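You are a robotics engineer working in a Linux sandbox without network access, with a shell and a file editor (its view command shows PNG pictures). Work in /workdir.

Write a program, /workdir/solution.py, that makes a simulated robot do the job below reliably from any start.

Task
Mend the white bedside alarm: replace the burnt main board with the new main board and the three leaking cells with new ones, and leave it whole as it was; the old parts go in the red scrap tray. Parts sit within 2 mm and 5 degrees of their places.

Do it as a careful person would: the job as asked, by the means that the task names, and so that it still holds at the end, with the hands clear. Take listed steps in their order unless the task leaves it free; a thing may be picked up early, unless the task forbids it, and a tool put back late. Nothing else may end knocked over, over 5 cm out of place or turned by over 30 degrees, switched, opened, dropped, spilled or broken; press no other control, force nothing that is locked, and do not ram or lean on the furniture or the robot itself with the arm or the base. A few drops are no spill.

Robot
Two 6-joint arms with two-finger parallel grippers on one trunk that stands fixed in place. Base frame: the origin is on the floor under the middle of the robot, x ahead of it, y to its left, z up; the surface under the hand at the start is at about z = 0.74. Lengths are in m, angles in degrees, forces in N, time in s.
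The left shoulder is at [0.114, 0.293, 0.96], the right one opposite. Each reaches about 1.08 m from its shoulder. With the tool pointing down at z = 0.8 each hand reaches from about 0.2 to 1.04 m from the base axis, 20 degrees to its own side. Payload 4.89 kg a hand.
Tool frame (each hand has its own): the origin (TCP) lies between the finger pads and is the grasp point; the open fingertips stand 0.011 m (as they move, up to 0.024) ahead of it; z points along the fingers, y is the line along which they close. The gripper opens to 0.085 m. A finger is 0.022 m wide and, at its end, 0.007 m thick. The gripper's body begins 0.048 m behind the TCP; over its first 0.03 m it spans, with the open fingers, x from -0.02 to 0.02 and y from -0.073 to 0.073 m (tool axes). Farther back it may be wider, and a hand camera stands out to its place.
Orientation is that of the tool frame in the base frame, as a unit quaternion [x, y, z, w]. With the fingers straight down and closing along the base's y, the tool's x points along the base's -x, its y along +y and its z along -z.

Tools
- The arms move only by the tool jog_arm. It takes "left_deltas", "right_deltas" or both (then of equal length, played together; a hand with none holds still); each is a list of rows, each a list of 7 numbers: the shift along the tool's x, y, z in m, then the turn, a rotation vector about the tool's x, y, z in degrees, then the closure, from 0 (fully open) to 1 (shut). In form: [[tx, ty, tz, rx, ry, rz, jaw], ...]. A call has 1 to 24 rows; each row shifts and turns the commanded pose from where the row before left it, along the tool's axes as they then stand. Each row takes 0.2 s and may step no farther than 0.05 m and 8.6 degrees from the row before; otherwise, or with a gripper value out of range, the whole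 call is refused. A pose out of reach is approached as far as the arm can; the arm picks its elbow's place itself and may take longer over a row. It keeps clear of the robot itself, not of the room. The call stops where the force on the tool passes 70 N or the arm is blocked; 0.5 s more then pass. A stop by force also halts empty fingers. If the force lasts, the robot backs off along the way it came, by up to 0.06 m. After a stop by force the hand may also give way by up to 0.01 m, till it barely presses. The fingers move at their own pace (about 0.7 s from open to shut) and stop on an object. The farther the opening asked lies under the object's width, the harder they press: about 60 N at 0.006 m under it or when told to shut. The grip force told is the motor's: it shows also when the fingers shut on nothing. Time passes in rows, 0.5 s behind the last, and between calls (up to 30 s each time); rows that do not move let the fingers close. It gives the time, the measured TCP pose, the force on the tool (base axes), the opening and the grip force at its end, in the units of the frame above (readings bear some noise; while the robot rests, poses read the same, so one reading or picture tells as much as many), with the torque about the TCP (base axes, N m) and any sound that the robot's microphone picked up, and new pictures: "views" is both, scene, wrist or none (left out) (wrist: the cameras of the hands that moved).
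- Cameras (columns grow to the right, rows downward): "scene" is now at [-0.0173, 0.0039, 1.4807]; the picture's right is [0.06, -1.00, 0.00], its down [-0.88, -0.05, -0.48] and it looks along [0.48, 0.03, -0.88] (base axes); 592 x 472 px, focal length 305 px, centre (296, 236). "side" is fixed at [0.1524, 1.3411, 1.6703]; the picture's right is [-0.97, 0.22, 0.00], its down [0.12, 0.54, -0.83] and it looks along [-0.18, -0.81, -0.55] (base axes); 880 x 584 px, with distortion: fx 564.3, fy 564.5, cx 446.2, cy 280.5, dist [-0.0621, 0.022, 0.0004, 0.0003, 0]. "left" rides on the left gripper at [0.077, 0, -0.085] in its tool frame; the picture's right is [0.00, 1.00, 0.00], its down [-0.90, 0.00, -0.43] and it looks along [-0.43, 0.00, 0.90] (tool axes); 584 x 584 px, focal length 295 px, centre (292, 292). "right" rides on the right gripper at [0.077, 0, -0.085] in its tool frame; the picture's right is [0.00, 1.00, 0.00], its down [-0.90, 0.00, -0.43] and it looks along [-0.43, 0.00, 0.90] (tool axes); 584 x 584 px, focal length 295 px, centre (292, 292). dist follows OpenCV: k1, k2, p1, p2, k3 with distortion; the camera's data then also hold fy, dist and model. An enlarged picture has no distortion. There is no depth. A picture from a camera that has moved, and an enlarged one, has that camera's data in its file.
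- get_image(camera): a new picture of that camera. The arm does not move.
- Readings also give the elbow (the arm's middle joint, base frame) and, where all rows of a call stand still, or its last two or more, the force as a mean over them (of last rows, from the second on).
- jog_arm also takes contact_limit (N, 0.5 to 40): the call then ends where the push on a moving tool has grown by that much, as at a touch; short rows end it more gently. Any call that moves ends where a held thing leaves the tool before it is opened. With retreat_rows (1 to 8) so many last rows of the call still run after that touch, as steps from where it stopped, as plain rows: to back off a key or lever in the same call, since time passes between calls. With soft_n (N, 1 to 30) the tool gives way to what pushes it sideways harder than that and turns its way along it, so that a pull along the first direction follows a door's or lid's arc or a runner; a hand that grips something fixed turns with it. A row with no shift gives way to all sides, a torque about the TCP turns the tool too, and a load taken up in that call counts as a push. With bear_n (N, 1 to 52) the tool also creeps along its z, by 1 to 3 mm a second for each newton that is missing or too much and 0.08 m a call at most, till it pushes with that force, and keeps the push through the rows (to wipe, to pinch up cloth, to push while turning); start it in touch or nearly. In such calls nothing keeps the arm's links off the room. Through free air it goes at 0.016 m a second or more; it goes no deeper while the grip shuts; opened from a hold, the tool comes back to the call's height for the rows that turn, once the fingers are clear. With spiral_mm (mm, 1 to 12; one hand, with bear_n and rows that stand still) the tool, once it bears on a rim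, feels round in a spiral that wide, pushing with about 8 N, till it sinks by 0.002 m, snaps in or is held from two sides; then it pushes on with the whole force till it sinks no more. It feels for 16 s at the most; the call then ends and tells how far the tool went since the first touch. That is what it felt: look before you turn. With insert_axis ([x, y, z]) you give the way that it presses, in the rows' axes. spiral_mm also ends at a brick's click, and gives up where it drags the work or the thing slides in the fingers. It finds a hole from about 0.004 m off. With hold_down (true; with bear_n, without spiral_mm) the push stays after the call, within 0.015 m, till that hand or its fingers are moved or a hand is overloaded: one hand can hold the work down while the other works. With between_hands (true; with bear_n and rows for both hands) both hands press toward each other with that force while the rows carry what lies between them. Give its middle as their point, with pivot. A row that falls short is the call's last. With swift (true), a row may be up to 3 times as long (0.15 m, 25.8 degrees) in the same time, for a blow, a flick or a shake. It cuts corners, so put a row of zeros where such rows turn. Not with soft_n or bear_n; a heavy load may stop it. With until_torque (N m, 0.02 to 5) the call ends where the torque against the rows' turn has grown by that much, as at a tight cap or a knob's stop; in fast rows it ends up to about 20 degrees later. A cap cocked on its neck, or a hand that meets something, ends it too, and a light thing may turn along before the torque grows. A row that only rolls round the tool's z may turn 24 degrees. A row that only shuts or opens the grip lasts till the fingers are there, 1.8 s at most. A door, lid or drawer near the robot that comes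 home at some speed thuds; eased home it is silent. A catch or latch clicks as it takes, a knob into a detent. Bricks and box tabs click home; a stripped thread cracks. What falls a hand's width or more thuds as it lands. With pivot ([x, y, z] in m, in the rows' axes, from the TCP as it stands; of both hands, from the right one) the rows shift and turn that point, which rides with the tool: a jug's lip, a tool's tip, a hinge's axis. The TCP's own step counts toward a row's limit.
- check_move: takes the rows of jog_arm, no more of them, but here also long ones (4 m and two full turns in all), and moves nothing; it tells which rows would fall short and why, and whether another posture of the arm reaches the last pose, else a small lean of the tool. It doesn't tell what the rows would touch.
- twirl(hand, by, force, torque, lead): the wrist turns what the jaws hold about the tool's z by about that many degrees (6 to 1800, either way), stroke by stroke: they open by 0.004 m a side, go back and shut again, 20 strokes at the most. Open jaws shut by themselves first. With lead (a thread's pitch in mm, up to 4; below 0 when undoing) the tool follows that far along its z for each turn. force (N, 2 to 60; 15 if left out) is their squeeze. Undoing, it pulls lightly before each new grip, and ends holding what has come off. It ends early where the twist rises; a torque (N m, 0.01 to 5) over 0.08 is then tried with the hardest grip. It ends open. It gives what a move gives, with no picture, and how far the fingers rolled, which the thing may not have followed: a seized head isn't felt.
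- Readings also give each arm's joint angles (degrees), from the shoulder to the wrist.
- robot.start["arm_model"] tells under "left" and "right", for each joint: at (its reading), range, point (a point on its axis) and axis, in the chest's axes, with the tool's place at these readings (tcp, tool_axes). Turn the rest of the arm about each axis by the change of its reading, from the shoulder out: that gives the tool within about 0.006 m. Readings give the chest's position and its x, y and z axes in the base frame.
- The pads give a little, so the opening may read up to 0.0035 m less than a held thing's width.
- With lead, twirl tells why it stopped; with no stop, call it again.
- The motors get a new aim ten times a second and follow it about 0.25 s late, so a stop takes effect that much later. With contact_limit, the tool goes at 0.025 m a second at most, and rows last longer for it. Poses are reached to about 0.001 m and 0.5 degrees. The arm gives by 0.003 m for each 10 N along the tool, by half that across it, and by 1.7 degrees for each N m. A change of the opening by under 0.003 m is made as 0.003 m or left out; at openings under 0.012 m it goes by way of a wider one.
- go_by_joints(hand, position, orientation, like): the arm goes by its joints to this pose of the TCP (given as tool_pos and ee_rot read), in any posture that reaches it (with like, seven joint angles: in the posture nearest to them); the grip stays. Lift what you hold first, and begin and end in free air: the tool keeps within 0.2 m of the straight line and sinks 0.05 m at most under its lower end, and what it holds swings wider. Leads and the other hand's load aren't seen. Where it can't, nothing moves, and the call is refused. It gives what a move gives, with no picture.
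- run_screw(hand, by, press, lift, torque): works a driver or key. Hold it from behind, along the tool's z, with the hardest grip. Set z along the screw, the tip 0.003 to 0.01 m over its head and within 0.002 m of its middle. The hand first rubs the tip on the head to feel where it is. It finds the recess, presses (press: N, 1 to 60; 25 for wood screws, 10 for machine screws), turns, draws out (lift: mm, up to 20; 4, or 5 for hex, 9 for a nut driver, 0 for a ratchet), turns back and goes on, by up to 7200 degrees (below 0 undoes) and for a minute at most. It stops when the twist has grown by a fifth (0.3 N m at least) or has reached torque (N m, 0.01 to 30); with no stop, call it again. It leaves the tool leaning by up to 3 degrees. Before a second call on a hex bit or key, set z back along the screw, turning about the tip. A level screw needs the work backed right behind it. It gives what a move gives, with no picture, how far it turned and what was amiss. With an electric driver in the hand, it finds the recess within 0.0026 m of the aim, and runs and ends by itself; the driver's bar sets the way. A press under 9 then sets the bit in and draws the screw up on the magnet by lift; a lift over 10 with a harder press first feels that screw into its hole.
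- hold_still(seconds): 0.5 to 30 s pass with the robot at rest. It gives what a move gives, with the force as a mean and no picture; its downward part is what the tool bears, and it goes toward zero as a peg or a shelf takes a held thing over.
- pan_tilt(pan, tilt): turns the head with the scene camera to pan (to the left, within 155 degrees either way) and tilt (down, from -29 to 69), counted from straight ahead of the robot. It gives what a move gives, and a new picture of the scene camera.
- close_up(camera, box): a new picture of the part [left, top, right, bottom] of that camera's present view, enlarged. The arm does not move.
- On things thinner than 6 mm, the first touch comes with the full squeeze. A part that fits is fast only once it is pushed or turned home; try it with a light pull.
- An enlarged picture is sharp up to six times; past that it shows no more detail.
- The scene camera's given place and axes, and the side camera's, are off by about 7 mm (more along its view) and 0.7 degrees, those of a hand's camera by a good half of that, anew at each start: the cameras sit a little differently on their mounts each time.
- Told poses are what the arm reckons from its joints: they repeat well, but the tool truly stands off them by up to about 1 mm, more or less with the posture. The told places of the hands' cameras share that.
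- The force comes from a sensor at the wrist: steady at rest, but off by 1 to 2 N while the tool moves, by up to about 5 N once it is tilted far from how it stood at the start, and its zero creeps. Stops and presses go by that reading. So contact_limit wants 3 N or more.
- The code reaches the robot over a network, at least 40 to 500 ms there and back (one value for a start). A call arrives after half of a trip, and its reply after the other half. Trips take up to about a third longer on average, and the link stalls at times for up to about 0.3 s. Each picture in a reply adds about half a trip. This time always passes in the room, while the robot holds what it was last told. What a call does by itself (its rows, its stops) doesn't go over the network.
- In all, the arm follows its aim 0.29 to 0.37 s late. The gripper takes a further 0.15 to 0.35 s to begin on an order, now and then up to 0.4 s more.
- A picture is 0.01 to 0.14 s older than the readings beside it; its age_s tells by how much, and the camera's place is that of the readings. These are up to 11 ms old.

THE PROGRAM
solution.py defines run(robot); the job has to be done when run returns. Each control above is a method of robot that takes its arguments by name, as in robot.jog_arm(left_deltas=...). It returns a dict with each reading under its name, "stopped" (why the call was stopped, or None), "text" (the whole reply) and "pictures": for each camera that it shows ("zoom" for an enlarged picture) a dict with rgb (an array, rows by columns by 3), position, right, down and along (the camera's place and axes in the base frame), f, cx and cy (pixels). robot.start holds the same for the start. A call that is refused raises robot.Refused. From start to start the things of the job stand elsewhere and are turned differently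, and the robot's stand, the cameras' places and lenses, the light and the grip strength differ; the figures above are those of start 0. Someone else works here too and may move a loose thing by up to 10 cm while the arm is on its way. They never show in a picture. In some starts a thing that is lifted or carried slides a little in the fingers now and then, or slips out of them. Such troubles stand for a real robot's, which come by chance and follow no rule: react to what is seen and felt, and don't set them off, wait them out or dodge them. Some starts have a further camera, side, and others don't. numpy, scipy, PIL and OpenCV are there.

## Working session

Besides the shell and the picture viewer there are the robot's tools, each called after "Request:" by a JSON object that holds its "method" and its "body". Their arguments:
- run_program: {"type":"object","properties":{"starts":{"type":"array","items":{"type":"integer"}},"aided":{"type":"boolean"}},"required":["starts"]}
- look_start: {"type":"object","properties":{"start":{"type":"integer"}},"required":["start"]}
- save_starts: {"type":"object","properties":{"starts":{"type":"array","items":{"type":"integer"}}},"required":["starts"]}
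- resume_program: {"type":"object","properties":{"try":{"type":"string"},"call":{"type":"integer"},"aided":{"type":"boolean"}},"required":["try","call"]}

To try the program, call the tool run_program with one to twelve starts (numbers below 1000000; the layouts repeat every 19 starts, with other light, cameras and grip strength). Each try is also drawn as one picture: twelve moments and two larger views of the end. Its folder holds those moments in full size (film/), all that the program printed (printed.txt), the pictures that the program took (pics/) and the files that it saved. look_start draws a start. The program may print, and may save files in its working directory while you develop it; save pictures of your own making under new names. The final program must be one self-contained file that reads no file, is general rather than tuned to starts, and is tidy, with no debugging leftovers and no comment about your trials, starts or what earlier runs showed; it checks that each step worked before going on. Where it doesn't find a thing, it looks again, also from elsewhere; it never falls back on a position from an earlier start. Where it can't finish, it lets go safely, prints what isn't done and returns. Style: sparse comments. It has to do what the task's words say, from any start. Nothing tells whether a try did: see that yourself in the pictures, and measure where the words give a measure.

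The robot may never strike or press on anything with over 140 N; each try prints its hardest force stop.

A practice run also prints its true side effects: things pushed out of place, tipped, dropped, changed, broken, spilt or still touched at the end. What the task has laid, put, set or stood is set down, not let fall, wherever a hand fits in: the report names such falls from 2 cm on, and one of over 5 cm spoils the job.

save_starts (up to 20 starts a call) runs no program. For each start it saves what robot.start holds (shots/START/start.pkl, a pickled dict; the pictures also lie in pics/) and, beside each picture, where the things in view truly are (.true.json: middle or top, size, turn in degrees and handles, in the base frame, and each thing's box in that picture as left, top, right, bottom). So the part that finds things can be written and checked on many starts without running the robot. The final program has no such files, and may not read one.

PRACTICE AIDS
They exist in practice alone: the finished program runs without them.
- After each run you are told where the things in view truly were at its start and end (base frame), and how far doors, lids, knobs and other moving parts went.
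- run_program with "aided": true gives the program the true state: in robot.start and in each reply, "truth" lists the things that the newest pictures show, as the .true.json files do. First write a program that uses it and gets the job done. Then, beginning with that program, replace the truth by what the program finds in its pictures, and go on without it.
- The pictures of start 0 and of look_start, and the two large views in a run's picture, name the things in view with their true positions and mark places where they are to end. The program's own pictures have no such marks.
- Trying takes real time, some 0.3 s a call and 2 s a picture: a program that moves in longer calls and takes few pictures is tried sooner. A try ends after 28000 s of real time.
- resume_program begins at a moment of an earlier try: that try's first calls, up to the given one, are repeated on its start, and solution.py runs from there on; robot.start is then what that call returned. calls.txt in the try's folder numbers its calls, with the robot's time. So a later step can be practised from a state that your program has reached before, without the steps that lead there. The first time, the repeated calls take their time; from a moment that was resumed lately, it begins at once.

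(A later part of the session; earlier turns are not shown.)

```bash
cd /workdir && sed -n 1160,1732p solution.py
```

```text
                    and self.hemmed_in(goal) < 0.003 and self.reachable(goal, 4)):
                return self.move_clock(goal)
        if not self.reachable(start, -2):
            raise Trouble('the hands have no room at the clock')

    def move_clock(self, pose):
        clock, start = self.clock, self.clock.pose
        in_reach = all(self.can_grip(self.right, at @ clock.grips[0].pose, 4) for at in (start, pose))
        hand = self.right if in_reach and not self.right.part else self.left
        self.transfer(hand, clock, lambda: pose)
        self.clock_moved = self.clock_moved @ inv(start) @ pose

    # Taking and putting

    def take(self, hand, part, pose, grip, slack):
        """Goes down to a grip and shuts the fingers; False if something is in the way."""
        goal = hand.arm.within_roll(pose)
        hand.set_opening(grip.opening)
        self.travel(hand, self.over(goal))
        gap = hand.lower(goal)
        if gap < slack:
            hand.settle(raised(goal, gap + 0.0007 if gap else 0))
            if hand.squeeze(grip.width):
                held = inv(hand.pose) @ part.pose
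                held[1, 3] = inv(grip.pose)[1, 3]
                hand.part, hand.held, part.width, part.loose = part, held, grip.width, False
                self.link.heard = ''
                return True
            hand.set_opening(grip.opening)
        self.travel(hand, self.over(goal))
        return False

    def fit_lying(self, shape, guess, views):
        """Fits a part that may lie high or aslant; if it is nearly flat, it is taken as flat."""
        sight = guess[:3, 3] - views[0].pose[:3, 3]
        free = LYING_CELL if isinstance(shape, Cylinder) else LYING
        guesses = [frame(*sight * rise / sight[2]) @ guess @ frame(pitch=pitch)
                   for rise in (0, -0.006, 0.006, -0.012, 0.012) for pitch in (0, -22, 22)]
        pose, share = best_fit(shape, views, guesses, free)
        flat, flat_share, _ = fit(shape, views, levelled(pose), LEVEL + spread(z=0.002), reach=0.001)
        if apart(pose, levelled(pose))[1] > (8 if flat_share > share - 0.05 else 3):
            return pose, share
        grounds = [-MAT_THICKNESS, 0] + [BOARD_STAND] * (shape is NEW_BOARD)
        for z in self.floor - shape.box[0, 2] + np.array(grounds):
            if abs(flat[2, 3] - z) < 0.003:
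                flat = fit(shape, views, at_height(flat, z), LEVEL + spread(z=0.0002), reach=0.0015)[0]
        return flat, share

    def facing(self, hand, part):
        return hand.arm.within_reach(self.over(levelled(part.pose) @ part.grips[0].pose))

    def measure_loose(self, hand, part, mind_seats):
        """The full pose of a loose part, from a picture from its side and one from its grip.
        Gives the seat in the clock that it has fallen into, if there is one."""
        def beside(pose, aside):
            pose = levelled(pose)
            inward = 1 if apply(inv(pose), WORK_AREA)[1] > 0 else -1
            return self.over(pose @ frame(-0.04, aside * inward) @ part.grips[0].pose)

        self.lookalikes = []
        for attempt in range(6):
            side = self.locate(hand, part, partial(beside, aside=0.045 - 0.02 * (attempt % 2)))
            if mind_seats and self.seat_under(part) is not None:
                return self.seat_under(part)
            self.travel(hand, self.facing(hand, part))
            views = [side, hand.photo(part.outline(0.014))]
            if part is self.clock:
                pose, share, _ = fit(part.shape, views, part.pose, reach=0.0012)
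            else:
                pose, share = self.fit_lying(part.shape, part.pose, views)
            if part.shape is NEW_BOARD:
                turned = self.fit_lying(part.shape, part.pose @ frame(yaw=180), views)
                if turned[1] > share:
                    pose, share = turned
            if part.shape is NEW_CELL and not shows_plus_signs(views, pose):
                turned = part.pose @ frame(Cylinder.MINUS + Cylinder.BAND, yaw=180)
                pose, share = self.fit_lying(part.shape, turned, views)
                if not shows_plus_signs(views, pose):
                    share = 0
            if share > GOOD_FIT:
                part.pose = pose
                return self.seat_under(part) if mind_seats else None
            if attempt == 2:
                self.lookalikes.append((part.pose, 1.1 * part.shape.box))
        raise Trouble(f'the {part.name} cannot be measured')

    def seat_under(self, part):
        seats = CELL_SEATS if part.grips is CELL_GRIPS else [BOARD_SEAT] * (part.grips is BOARD_GRIPS)
        for seat in seats:
            off = inv(self.clock.pose @ seat) @ part.pose
            if abs(off[0, 3]) < 0.012 and abs(off[1, 3]) < 0.006 and abs(off[1, 0]) < 0.35:
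                return seat
        return None

    def solids_around(self, hand, cell):
        """The points around a lying cell that the black holders or the mat's edge fill."""
        views, pose = [], levelled(cell.pose)
        for x, y in ((0, 0), (-0.05, 0.045), (-0.07, -0.045)):
            self.travel(hand, hand.arm.within_reach(self.over(pose @ frame(x, y) @ cell.grips[0].pose)))
            views.append(hand.photo(cell.outline(0.025)).without([(cell.pose, 1.05 * cell.shape.box)]))
        points = apply(pose, 0.001 * lattice(range(-45, 46), range(-30, 31), [-1, 1, 3]))
        filled = (points[:, 2] < self.floor) | dark_in_all(views, points)
        return points[filled & (depth(self.mat, MAT.box, points) > 0)]

    def crowded(self, part, grip):
        """Whether the open fingers would come down on another part."""
        finger = patch(-0.012, 0.012, grip.opening / 2, grip.opening / 2 + 0.008, step=0.003)
        fingers = apply(part.pose @ grip.pose, np.vstack([finger, -finger]))
        return any(depth(other.pose, other.shape.box, fingers).max() > 0 for other in self.others(part)
                   if other is not self.tray)

    def in_tray(self, part):
        place = part.pose[:3, 3]
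        return depth(self.tray.pose, TRAY.box, place) > 0.004 and place[2] < self.floor + 0.024

    def pick_up(self, hand, part):
        """Takes up a loose part; an old one that turns out to lie in the tray is left there."""
        tried, pulls = [], 0
        for _ in range(len(part.grips) + 4):
            self.make_way_for(hand)
            hand.set_opening(part.grips[0].opening)
            before = part.pose
            seat = self.measure_loose(hand, part, pulls < 3)
            if seat is not None:
                pulls, part.loose, self.hold_needed = pulls + 1, False, True
                self.try_pull(part, seat, CELL_PULL if part.grips is CELL_GRIPS else BOARD_PULL)
                if hand.part:
                    return
                continue
            if part.shape in (OLD_CELL, OLD_BOARD) and self.in_tray(part):
                return
            pose, slack, grips, solids = part.pose, 0.0025, part.grips, np.zeros((0, 3))
            if grips is CELL_GRIPS:
                slope = abs(pose[2, 0])
                pose, slack = levelled(pose), slack + 0.008 * slope
                grips = [grip for grip in grips if slope < 0.12 or grip.width < 0.02]
                if tried:
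                    solids = apply(inv(pose), self.solids_around(hand, part))
            elif grips is BOARD_GRIPS and pose[2, 3] < self.floor + 0.005:
                grips = BUZZER_GRIPS
            in_reach = [grip for grip in grips if self.can_grip(hand, pose @ grip.pose, -1)]
            if hand is self.right and not in_reach:
                self.park(self.left, part)
                continue
            grips = in_reach or grips
            if apart(before, part.pose)[0] > 0.005 or all(grip in tried for grip in grips):
                tried = []
            grip = min((g for g in grips if g not in tried),
                       key=lambda g: (self.crowded(part, g), g.intrusion(solids) // 5))
            tried.append(grip)
            if abs(wrap(heading(hand.pose) - heading(pose))) > 90:
                self.travel(hand, self.facing(hand, part))
            zero = hand.force
            if self.take(hand, part, pose @ grip.pose, grip, slack) and self.comes_free(hand, zero):
                self.travel(hand, self.carrying(hand, hand.pose @ hand.held))
                return
        raise Trouble(f'the {part.name} cannot be gripped')

    def comes_free(self, hand, zero):
        """Lifts a little, and lets go again if something fixed is pinched along with the part."""
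        hand.shift(0.004)
        if norm(hand.force - zero) < 6:
            return True
        hand.shift(-0.004)
        self.let_go(hand)
        return False

    def let_go(self, hand):
        part, hand.part = hand.part, None
        part.pose, part.loose = hand.pose @ hand.held, not part.fitted
        hand.set_opening(min(WIDE, part.width + 0.006))
        self.travel(hand, self.over(hand.pose))

    def set_down(self, hand, pose):
        """Lowers the held part to a pose and lets go; False if it meets something early."""
        landing = min((pose @ frame(pitch=pitch) for pitch in (0, 7, -7, 14, -14)), key=hand.jut)
        part, above = hand.part, self.carrying(hand, landing)
        self.travel(hand, above)
        if hand.lower(raised(landing @ inv(hand.held), hand.jut(landing) - 0.012)) > 0.019:
            self.travel(hand, above)
            return False
        self.let_go(hand)
        part.pose = pose
        return True

    def transfer(self, hand, part, place):
        """Brings a part to a place, picking it up again if it slips on the way."""
        for _ in range(6):
            try:
                if hand.part is not part:
                    self.pick_up(hand, part)
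                if hand.part is not part:
                    return
                pose = place()
                if self.set_down(hand, pose):
                    return
                part.shunned.append(pose)
            except Slipped as slip:
                self.dropped(slip.hand, slip.part)
        raise Trouble(f'the {part.name} cannot be set down')

    def dropped(self, hand, part):
        part.pose, part.loose = at_height(levelled(part.pose), self.floor + part.rest), True
        hand.set_opening(part.grips[0].opening)
        self.travel(hand, self.over(hand.pose))

    def park(self, hand, part, reserved=()):
        self.make_way_for(hand)
        self.transfer(hand, part, partial(self.free_place, hand, part, reserved))

    def scrap(self, part):
        if not self.right.part:
            self.look_into_tray()
        self.transfer(self.right, part, partial(self.tray_place, part))
        self.scrapped[part], part.loose = inv(self.tray.pose) @ part.pose, False

    def across_tray(self, pose):
        """The pose turned across the tray, with the hand's camera away from the left hand."""
        yaw = heading(pose) + 90
        return frame(*pose[:3, 3], yaw + 180 * round((heading(self.clock.pose) - yaw) / 180))

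    def tray_place(self, part):
        """A free place on the tray's floor."""
        if apply(inv(self.clock.pose), self.tray.pose[:3, 3])[0] < 0.05:
            self.left_away()
        self.locate(self.right, self.tray,
                    lambda pose: self.carrying(self.right, self.across_tray(pose) @ frame(-0.03)))
        used = [*self.scrapped.values(), *(inv(self.tray.pose) @ pose for pose in part.shunned)]
        xs = BOARD_SPOTS if part is self.old_board else CELL_SPOTS
        spots = [frame(x, y, TRAY_FLOOR + part.rest) for y in (0, 0.025, -0.025) for x in xs]
        spot = max(spots, key=lambda spot: min([0.02] + [apart(spot, other)[0] for other in used]))
        return self.across_tray(self.tray.pose @ spot)

    def look_into_tray(self):
        return self.locate(self.right, self.tray,
                           lambda pose: self.across_tray(pose) @ grip_at(-0.03, 0, 0.09, WIDE))

    def check_tray(self):
        """Looks that the old parts lie in the tray, and brings back those that do not."""
        for _ in range(3):
            view = self.look_into_tray()
            self.scrapped, missing = {}, []
            for part in (self.old_board, *self.old_cells):
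                seen = self.match(part, [view], self.tray.pose, 0.08, [TRAY_FLOOR + part.rest])
                if seen and self.in_tray(part):
                    self.scrapped[part] = inv(self.tray.pose) @ part.pose
                else:
                    missing.append(part)
                part.loose = False
            if not missing:
                return
            for part in missing:
                self.find(self.right, part, 1)
                self.scrap(part)
        raise Trouble('not all old parts are seen in the tray')

    # Taking apart

    def left_to_clock(self):
        """Brings the open left hand over the grille end and measures the clock from there."""
        for _ in range(4):
            self.left_away()
            self.make_room()
            self.right_aside()
            before = self.clock.pose
            self.locate(self.left, self.clock, lambda pose: pose @ raised(HOLD, 0.06))
            if apart(before, self.clock.pose)[0] < 0.02:
                self.left_zero = self.left.push
                return
        raise Trouble('the clock does not stay in its place')

    def hold_clock(self):
        left = self.left
        for _ in range(3):
            if self.left_at_clock:
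                return
            self.left_to_clock()
            goal = self.clock.pose @ HOLD
            self.travel(left, self.over(goal))
            if left.lower(raised(goal, 0.001)) < 0.002:
                left.settle(goal)
                self.left_zero = left.push
                self.left_at_clock = left.squeeze(0.07)
        if not self.left_at_clock:
            raise Trouble('the left hand cannot hold the clock')

    def bear_down(self, force):
        """The left hand presses the clock onto the mat, so that a pull does not lift it."""
        if self.left.push < self.left_zero + force:
            self.left.load(self.left_zero + force)

    def pull(self):
        """Pulls the gripped part up, harder and harder; tells whether it came out."""
        hand = self.right
        self.bear_down(HOLD_FORCE)
        zero, start = hand.push, hand.pose
        hand.play(raised(start, 0.009), 0.002)
        while 3 < zero - hand.push < PULL_LIMIT and apart(start, hand.pose)[0] < 0.022:
            self.bear_down(zero - hand.push + 8)
            hand.shift(0.003)
        if 'pop' in self.link.heard or (abs(hand.push - zero) < 3 and self.left.width > 0.066):
            return True
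        hand.load(zero)
        hand.lower(start)
        return False

    def take_fitted(self, part, seat, grip):
        """The right hand grips a part in a seat, unless the left one had to leave meanwhile."""
        hand, clock, before = self.right, self.clock, self.clock.pose
        hand.set_opening(grip.opening)
        self.locate(hand, clock, lambda pose: self.over(pose @ seat @ grip.pose))
        part.pose, slack = clock.pose @ seat, 0.002 if part.fitted else 0.006
        return (self.left_at_clock and apart(before, clock.pose)[0] < 0.007
                and self.take(hand, part, part.pose @ grip.pose, grip, slack))

    def slipped_in_pull(self, part):
        self.dropped(self.right, part)
        part.fitted = part.fitted and 'pop' not in self.link.heard
        part.loose = not part.fitted

    def try_pull(self, part, seat, grip):
        """One attempt at taking a part out of a seat while the left hand holds the clock."""
        hand = self.right
        self.hold_clock()
        self.bear_down(HOLD_FORCE)
        if self.take_fitted(part, seat, grip):
            try:
                if self.pull():
                    part.fitted = False
                    return self.travel(hand, self.carrying(hand, hand.pose @ hand.held))
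                self.let_go(hand)
            except Slipped:
                self.slipped_in_pull(part)
        part.loose = not part.fitted
        self.right_aside()
        self.left_away()

    def pull_out(self, part, grip):
        for _ in range(5):
            if part.fitted:
                self.try_pull(part, part.seat, grip)
        if part.fitted:
            raise Trouble(f'the {part.name} does not come out')

    def pull_apart(self, pinch, step):
        """Lifts the clock by its shell, pinches the case and pulls; tells whether they parted."""
        left, right = self.left, self.right
        start = right.pose
        right.move(raised(start, PINCH_LIFT), 0.007)
        pinch = raised(pinch, right.pose[2, 3] - start[2, 3])
        if left.lower(pinch) < 0.002:
            left.settle(pinch)
            left.squeeze(0.07)
        if left.opening < 0.066 < left.width < 0.072:
            zero = right.push
            right.play(raised(right.pose, 0.029), step)
            if 'pop' in self.link.heard or (abs(right.push - zero) < 3 and left.width > 0.066):
                return True
            right.load(zero)
        left.set_opening(WIDE)
        left.move(pinch @ frame(z=-0.025))
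        right.lower(raised(start, -0.003))
        self.let_go(right)
        return False

    def part_shell(self, step):
        """One attempt at taking the shell off the case."""
        left, shell = self.left, self.shell
        self.left_to_clock()
        seen = self.clock.pose
        self.travel(left, raised(seen @ PINCH, PINCH_LIFT) @ frame(z=-0.025))
        self.left_at_clock = True
        try:
            if self.take_fitted(shell, shell.seat, SHELL_PULL):
                shell.fitted = not self.pull_apart(seen @ PINCH, step)
            self.right_aside()
        except Slipped:
            self.slipped_in_pull(shell)
            self.right_aside()
        if left.opening < WIDE and left.width > 0.066:
            left.move(raised(seen @ UPRIGHT_PINCH, 0.008))
            left.lower(seen @ UPRIGHT_PINCH)
        self.left_at_clock = False
        self.left_away()

    def take_off_lid(self):
        self.make_room(1)
        self.shell.pose = self.clock.pose
        for_shell = self.free_place(self.right, self.shell), np.array([[-1], [1]]) * self.shell.room
        self.pull_out(self.lid, LID_GRIPS[0])
        self.clock.shape = OPEN_BAY
        self.park(self.right, self.lid, [for_shell])

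    def scrap_cell(self, cell):
        self.pull_out(cell, CELL_PULL)
        self.scrap(cell)

    def take_off_shell(self):
        for step in (0.01, 0.01, 0.03, 0.03, 0.03):
            if self.shell.fitted:
                self.part_shell(step)
        if self.shell.fitted:
            raise Trouble('the back shell does not come off')
        self.clock.shape = CASE
        self.park(self.right, self.shell)

    def scrap_board(self):
        self.pull_out(self.old_board, BOARD_PULL)
        self.hold_needed = False
        self.scrap(self.old_board)

    # Putting together

    def held_squarely(self):
        """Whether the right hand has its part the way that it is put in."""
        hand, part = self.right, self.right.part
        distance, angle = apart(inv(hand.held), part.grips[0].pose)
        return distance < (0.003 if part.shape is NEW_CELL else 0.035) and angle < 3.5

    def sunk_in_fingers(self):
        """How far the held part has slid down; without limit if it is not seen where it should be."""
        hand, part = self.right, self.right.part
        part.pose = hand.pose @ hand.held
        view = hand.photo(part.outline(0.008))
        view.blinds.pop()
        sunk, share = fit_in_fingers(part.shape, view, part.pose)
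        return sunk if share > 0.4 and hand.width > part.width - 0.0015 else np.inf

    def press(self, zero, force, lowest):
        """Presses down until something snaps in; gives 'home', 'stuck' or 'missed'."""
        hand = self.right
        while 'snap' not in self.link.heard and hand.push - zero < force and hand.pose[2, 3] > lowest:
            hand.shift(-0.003)
        resisted = hand.push - zero > 4
        hand.load(zero)
        return 'home' if 'snap' in self.link.heard else 'stuck' if resisted else 'missed'

    def press_home(self, goal, lead, rim, force):
        """Sets the held part on its seat and presses it, unless it touches too early."""
        hand = self.right
        hand.move(raised(goal, lead), 0.008)
        hand.settle(raised(goal, lead))
        zero = hand.push
        self.link.heard = ''
        gap = hand.lower(at_height(hand.pose, goal[2, 3]))
        return self.press(zero, force, goal[2, 3] - 0.003) if gap <= rim else 'missed'

    def press_on_top(self, part):
        """Lets go of a part on its seat and presses it home with the shut fingers."""
        hand = self.right
        self.let_go(hand)
        part.pose = self.clock.pose @ part.seat
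        top = part.pose @ grip_at(0, 0, 0.012, 0)
        hand.set_opening(0)
        self.travel(hand, self.over(top))
        zero = hand.push
        part.fitted = hand.lower(top) > 0 and self.press(zero, PUSH_LIMIT, top[2, 3]) == 'home'
        part.loose = not part.fitted
        self.travel(hand, self.over(top))

    def put_in(self, part, lead, rim, force, stand_off=np.eye(4)):
        """Fetches a part and fits it. It is clear of the seat at the height lead, and has
        missed if it touches above the height rim. From stand_off the clock can be seen."""
        hand, clock, seat = self.right, self.clock, part.seat
        misses = slides = 0
        for _ in range(10):
            if part.fitted:
                return
            try:
                if hand.part is not part:
                    self.pick_up(hand, part)
                self.make_way_for(hand)
                if not self.held_squarely():
                    part.shunned.append(part.pose)
                    self.park(hand, part)
                    continue
                self.locate(hand, clock, lambda pose: self.carrying(hand, pose @ stand_off @ seat))
                if not self.reachable(clock.pose, -2):
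                    self.make_room()
                    continue
                self.travel(hand, self.carrying(hand, clock.pose @ seat))
                sunk = self.sunk_in_fingers()
                if sunk > SLIDE and slides < 2:
                    slides += 1
                    self.park(hand, part)
                    continue
                goal = clock.pose @ frame(*AIMS[misses % len(AIMS)]) @ seat @ inv(hand.held)
                early, push = np.clip(sunk, 0, 0.003), min(PUSH_LIMIT, force + 6 * misses)
                outcome = self.press_home(goal, lead + early, rim + early, push)
                part.fitted, misses = outcome == 'home', misses + 1
                slid = hand.pose[2, 3] < goal[2, 3] - 0.002
                if outcome == 'stuck' and slid and part in (self.shell, self.lid):
                    self.press_on_top(part)
                elif part.fitted or (outcome == 'stuck' and part.shape is NEW_CELL):
                    self.let_go(hand)  # A wedged cell would lift the clock.
                elif misses % 2 == 0:
                    self.park(hand, part)
            except Slipped as slip:
                self.dropped(slip.hand, slip.part)
                if 'snap' in self.link.heard:
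                    part.fitted, part.loose = True, False
        if not part.fitted:
            raise Trouble(f'the {part.name} does not go in')

    def fit_board(self):
        self.put_in(self.new_board, 0.009, 0.006, 25)

    def fit_shell(self):
        self.put_in(self.shell, 0.009, 0.0035, 50, frame(y=-0.087))
        self.clock.shape = OPEN_BAY

    def fit_cell(self, cell):
        self.put_in(cell, 0.012, 0.0072, 20)

    def fit_lid(self):
        self.put_in(self.lid, 0.015, 0.006, 45, frame(y=-0.06))
        self.clock.shape = CLOSED_CLOCK

    def finish(self):
        """Looks that the clock is whole, and puts it back if it had to be moved."""
        clock = self.clock
        self.locate(self.right, clock, lambda pose: pose @ grip_at(-0.02, 0, 0.1, WIDE))
        home = clock.pose @ inv(self.clock_moved)
        moved = not np.allclose(self.clock_moved, np.eye(4))
        if moved and self.clutter(clock, home, clock.shape.box[1, :2]) < 1:
            self.move_clock(home)

    def steps(self):
        return ([('find the parts', self.survey), ('take off the lid', self.take_off_lid)]
                + [(f'scrap {cell.name}', partial(self.scrap_cell, cell)) for cell in self.old_cells]
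                + [('take off the back shell', self.take_off_shell),
                   ('scrap the burnt board', self.scrap_board),
                   ('fit the new board', self.fit_board), ('fit the back shell', self.fit_shell)]
                + [(f'fit {cell.name}', partial(self.fit_cell, cell)) for cell in self.new_cells]
                + [('fit the lid', self.fit_lid), ('check the tray', self.check_tray),
                   ('check the clock', self.finish)])

    def withdraw(self):
        """Sets down what is held and takes both hands clear."""
        def park(hand):
            if hand.part and hand.part is not self.clock and not hand.part.fitted:
                self.park(hand, hand.part)

        def put_down(hand):
            if hand.part:
                hand.lower(at_height(hand.pose, self.floor))
                self.let_go(hand)

        hands = self.left, self.right
        actions = [partial(action, hand) for hand in hands for action in (park, put_down)]
        for action in (*actions, self.left_away, partial(self.travel, self.right, self.right.rest)):
            try:
                action()
            except Trouble as trouble:
                print('While withdrawing:', trouble)


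def run(robot):
    repair = Repair(robot)
    steps, setbacks = repair.steps(), 0
    while steps and setbacks < 4:
        name, step = steps[0]
        try:
            if setbacks:
                repair.look_again()
            step()
            steps, setbacks = steps[1:], 0
        except (Trouble, ValueError) as trouble:
            print(f'Trouble in the step "{name}": {trouble}.')
            setbacks += 1
            repair.withdraw()
    repair.withdraw()
    print('Not done: ' + ', '.join(name for name, _ in steps) if steps else 'The clock is mended.')
```

```bash
cd /workdir && ls runs/071_start318 runs/071_start322; head -5 runs/071_start318/calls.txt; grep -n "hold_still" runs/071_start*/calls.txt; sed -n 200,226p runs/071_start318/calls.txt; echo; sed -n 152,180p runs/071_start322/calls.txt
```

```text
runs/071_start318:
calls.txt
film
film.png
pics
printed.txt
solution.py

runs/071_start322:
calls.txt
film
film.png
pics
printed.txt
solution.py
1 3.6 s jog_arm
2 5.5 s jog_arm
3 7.1 s pan_tilt
4 8.8 s close_up
5 9.5 s close_up
runs/071_start317/calls.txt:206:206 496.3 s hold_still
runs/071_start318/calls.txt:215:215 503.9 s hold_still
runs/071_start322/calls.txt:163:163 365.9 s hold_still
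200 476.1 s jog_arm
201 477.7 s jog_arm
202 479.4 s jog_arm
203 481.6 s jog_arm
204 483.3 s jog_arm
205 485.2 s jog_arm
206 487.3 s jog_arm
207 487.7 s close_up
208 490.0 s jog_arm
209 490.4 s close_up
210 495.2 s jog_arm
211 496.8 s jog_arm
212 498.6 s jog_arm
213 500.6 s jog_arm
214 502.5 s jog_arm
215 503.9 s hold_still
216 505.8 s jog_arm
217 507.6 s jog_arm
218 509.3 s jog_arm
219 511.1 s jog_arm
220 511.5 s close_up
221 514.0 s jog_arm
222 514.4 s close_up
223 516.9 s jog_arm
224 517.3 s close_up
225 522.1 s jog_arm
226 523.7 s jog_arm

152 340.9 s jog_arm
153 343.5 s jog_arm
154 348.4 s jog_arm
155 348.6 s close_up
156 350.8 s jog_arm
157 352.9 s jog_arm
158 356.2 s jog_arm
159 356.4 s close_up
160 361.2 s jog_arm
161 363.1 s jog_arm
162 364.6 s jog_arm
163 365.9 s hold_still
164 367.4 s jog_arm
165 369.1 s jog_arm
166 370.6 s jog_arm
167 373.9 s jog_arm
168 375.8 s jog_arm
169 380.4 s jog_arm
170 385.3 s jog_arm
171 385.5 s close_up
172 387.7 s jog_arm
173 391.0 s jog_arm
174 391.2 s close_up
175 396.0 s jog_arm
176 397.5 s jog_arm
177 399.0 s jog_arm
178 400.7 s jog_arm
179 402.6 s jog_arm
180 405.3 s jog_arm
```

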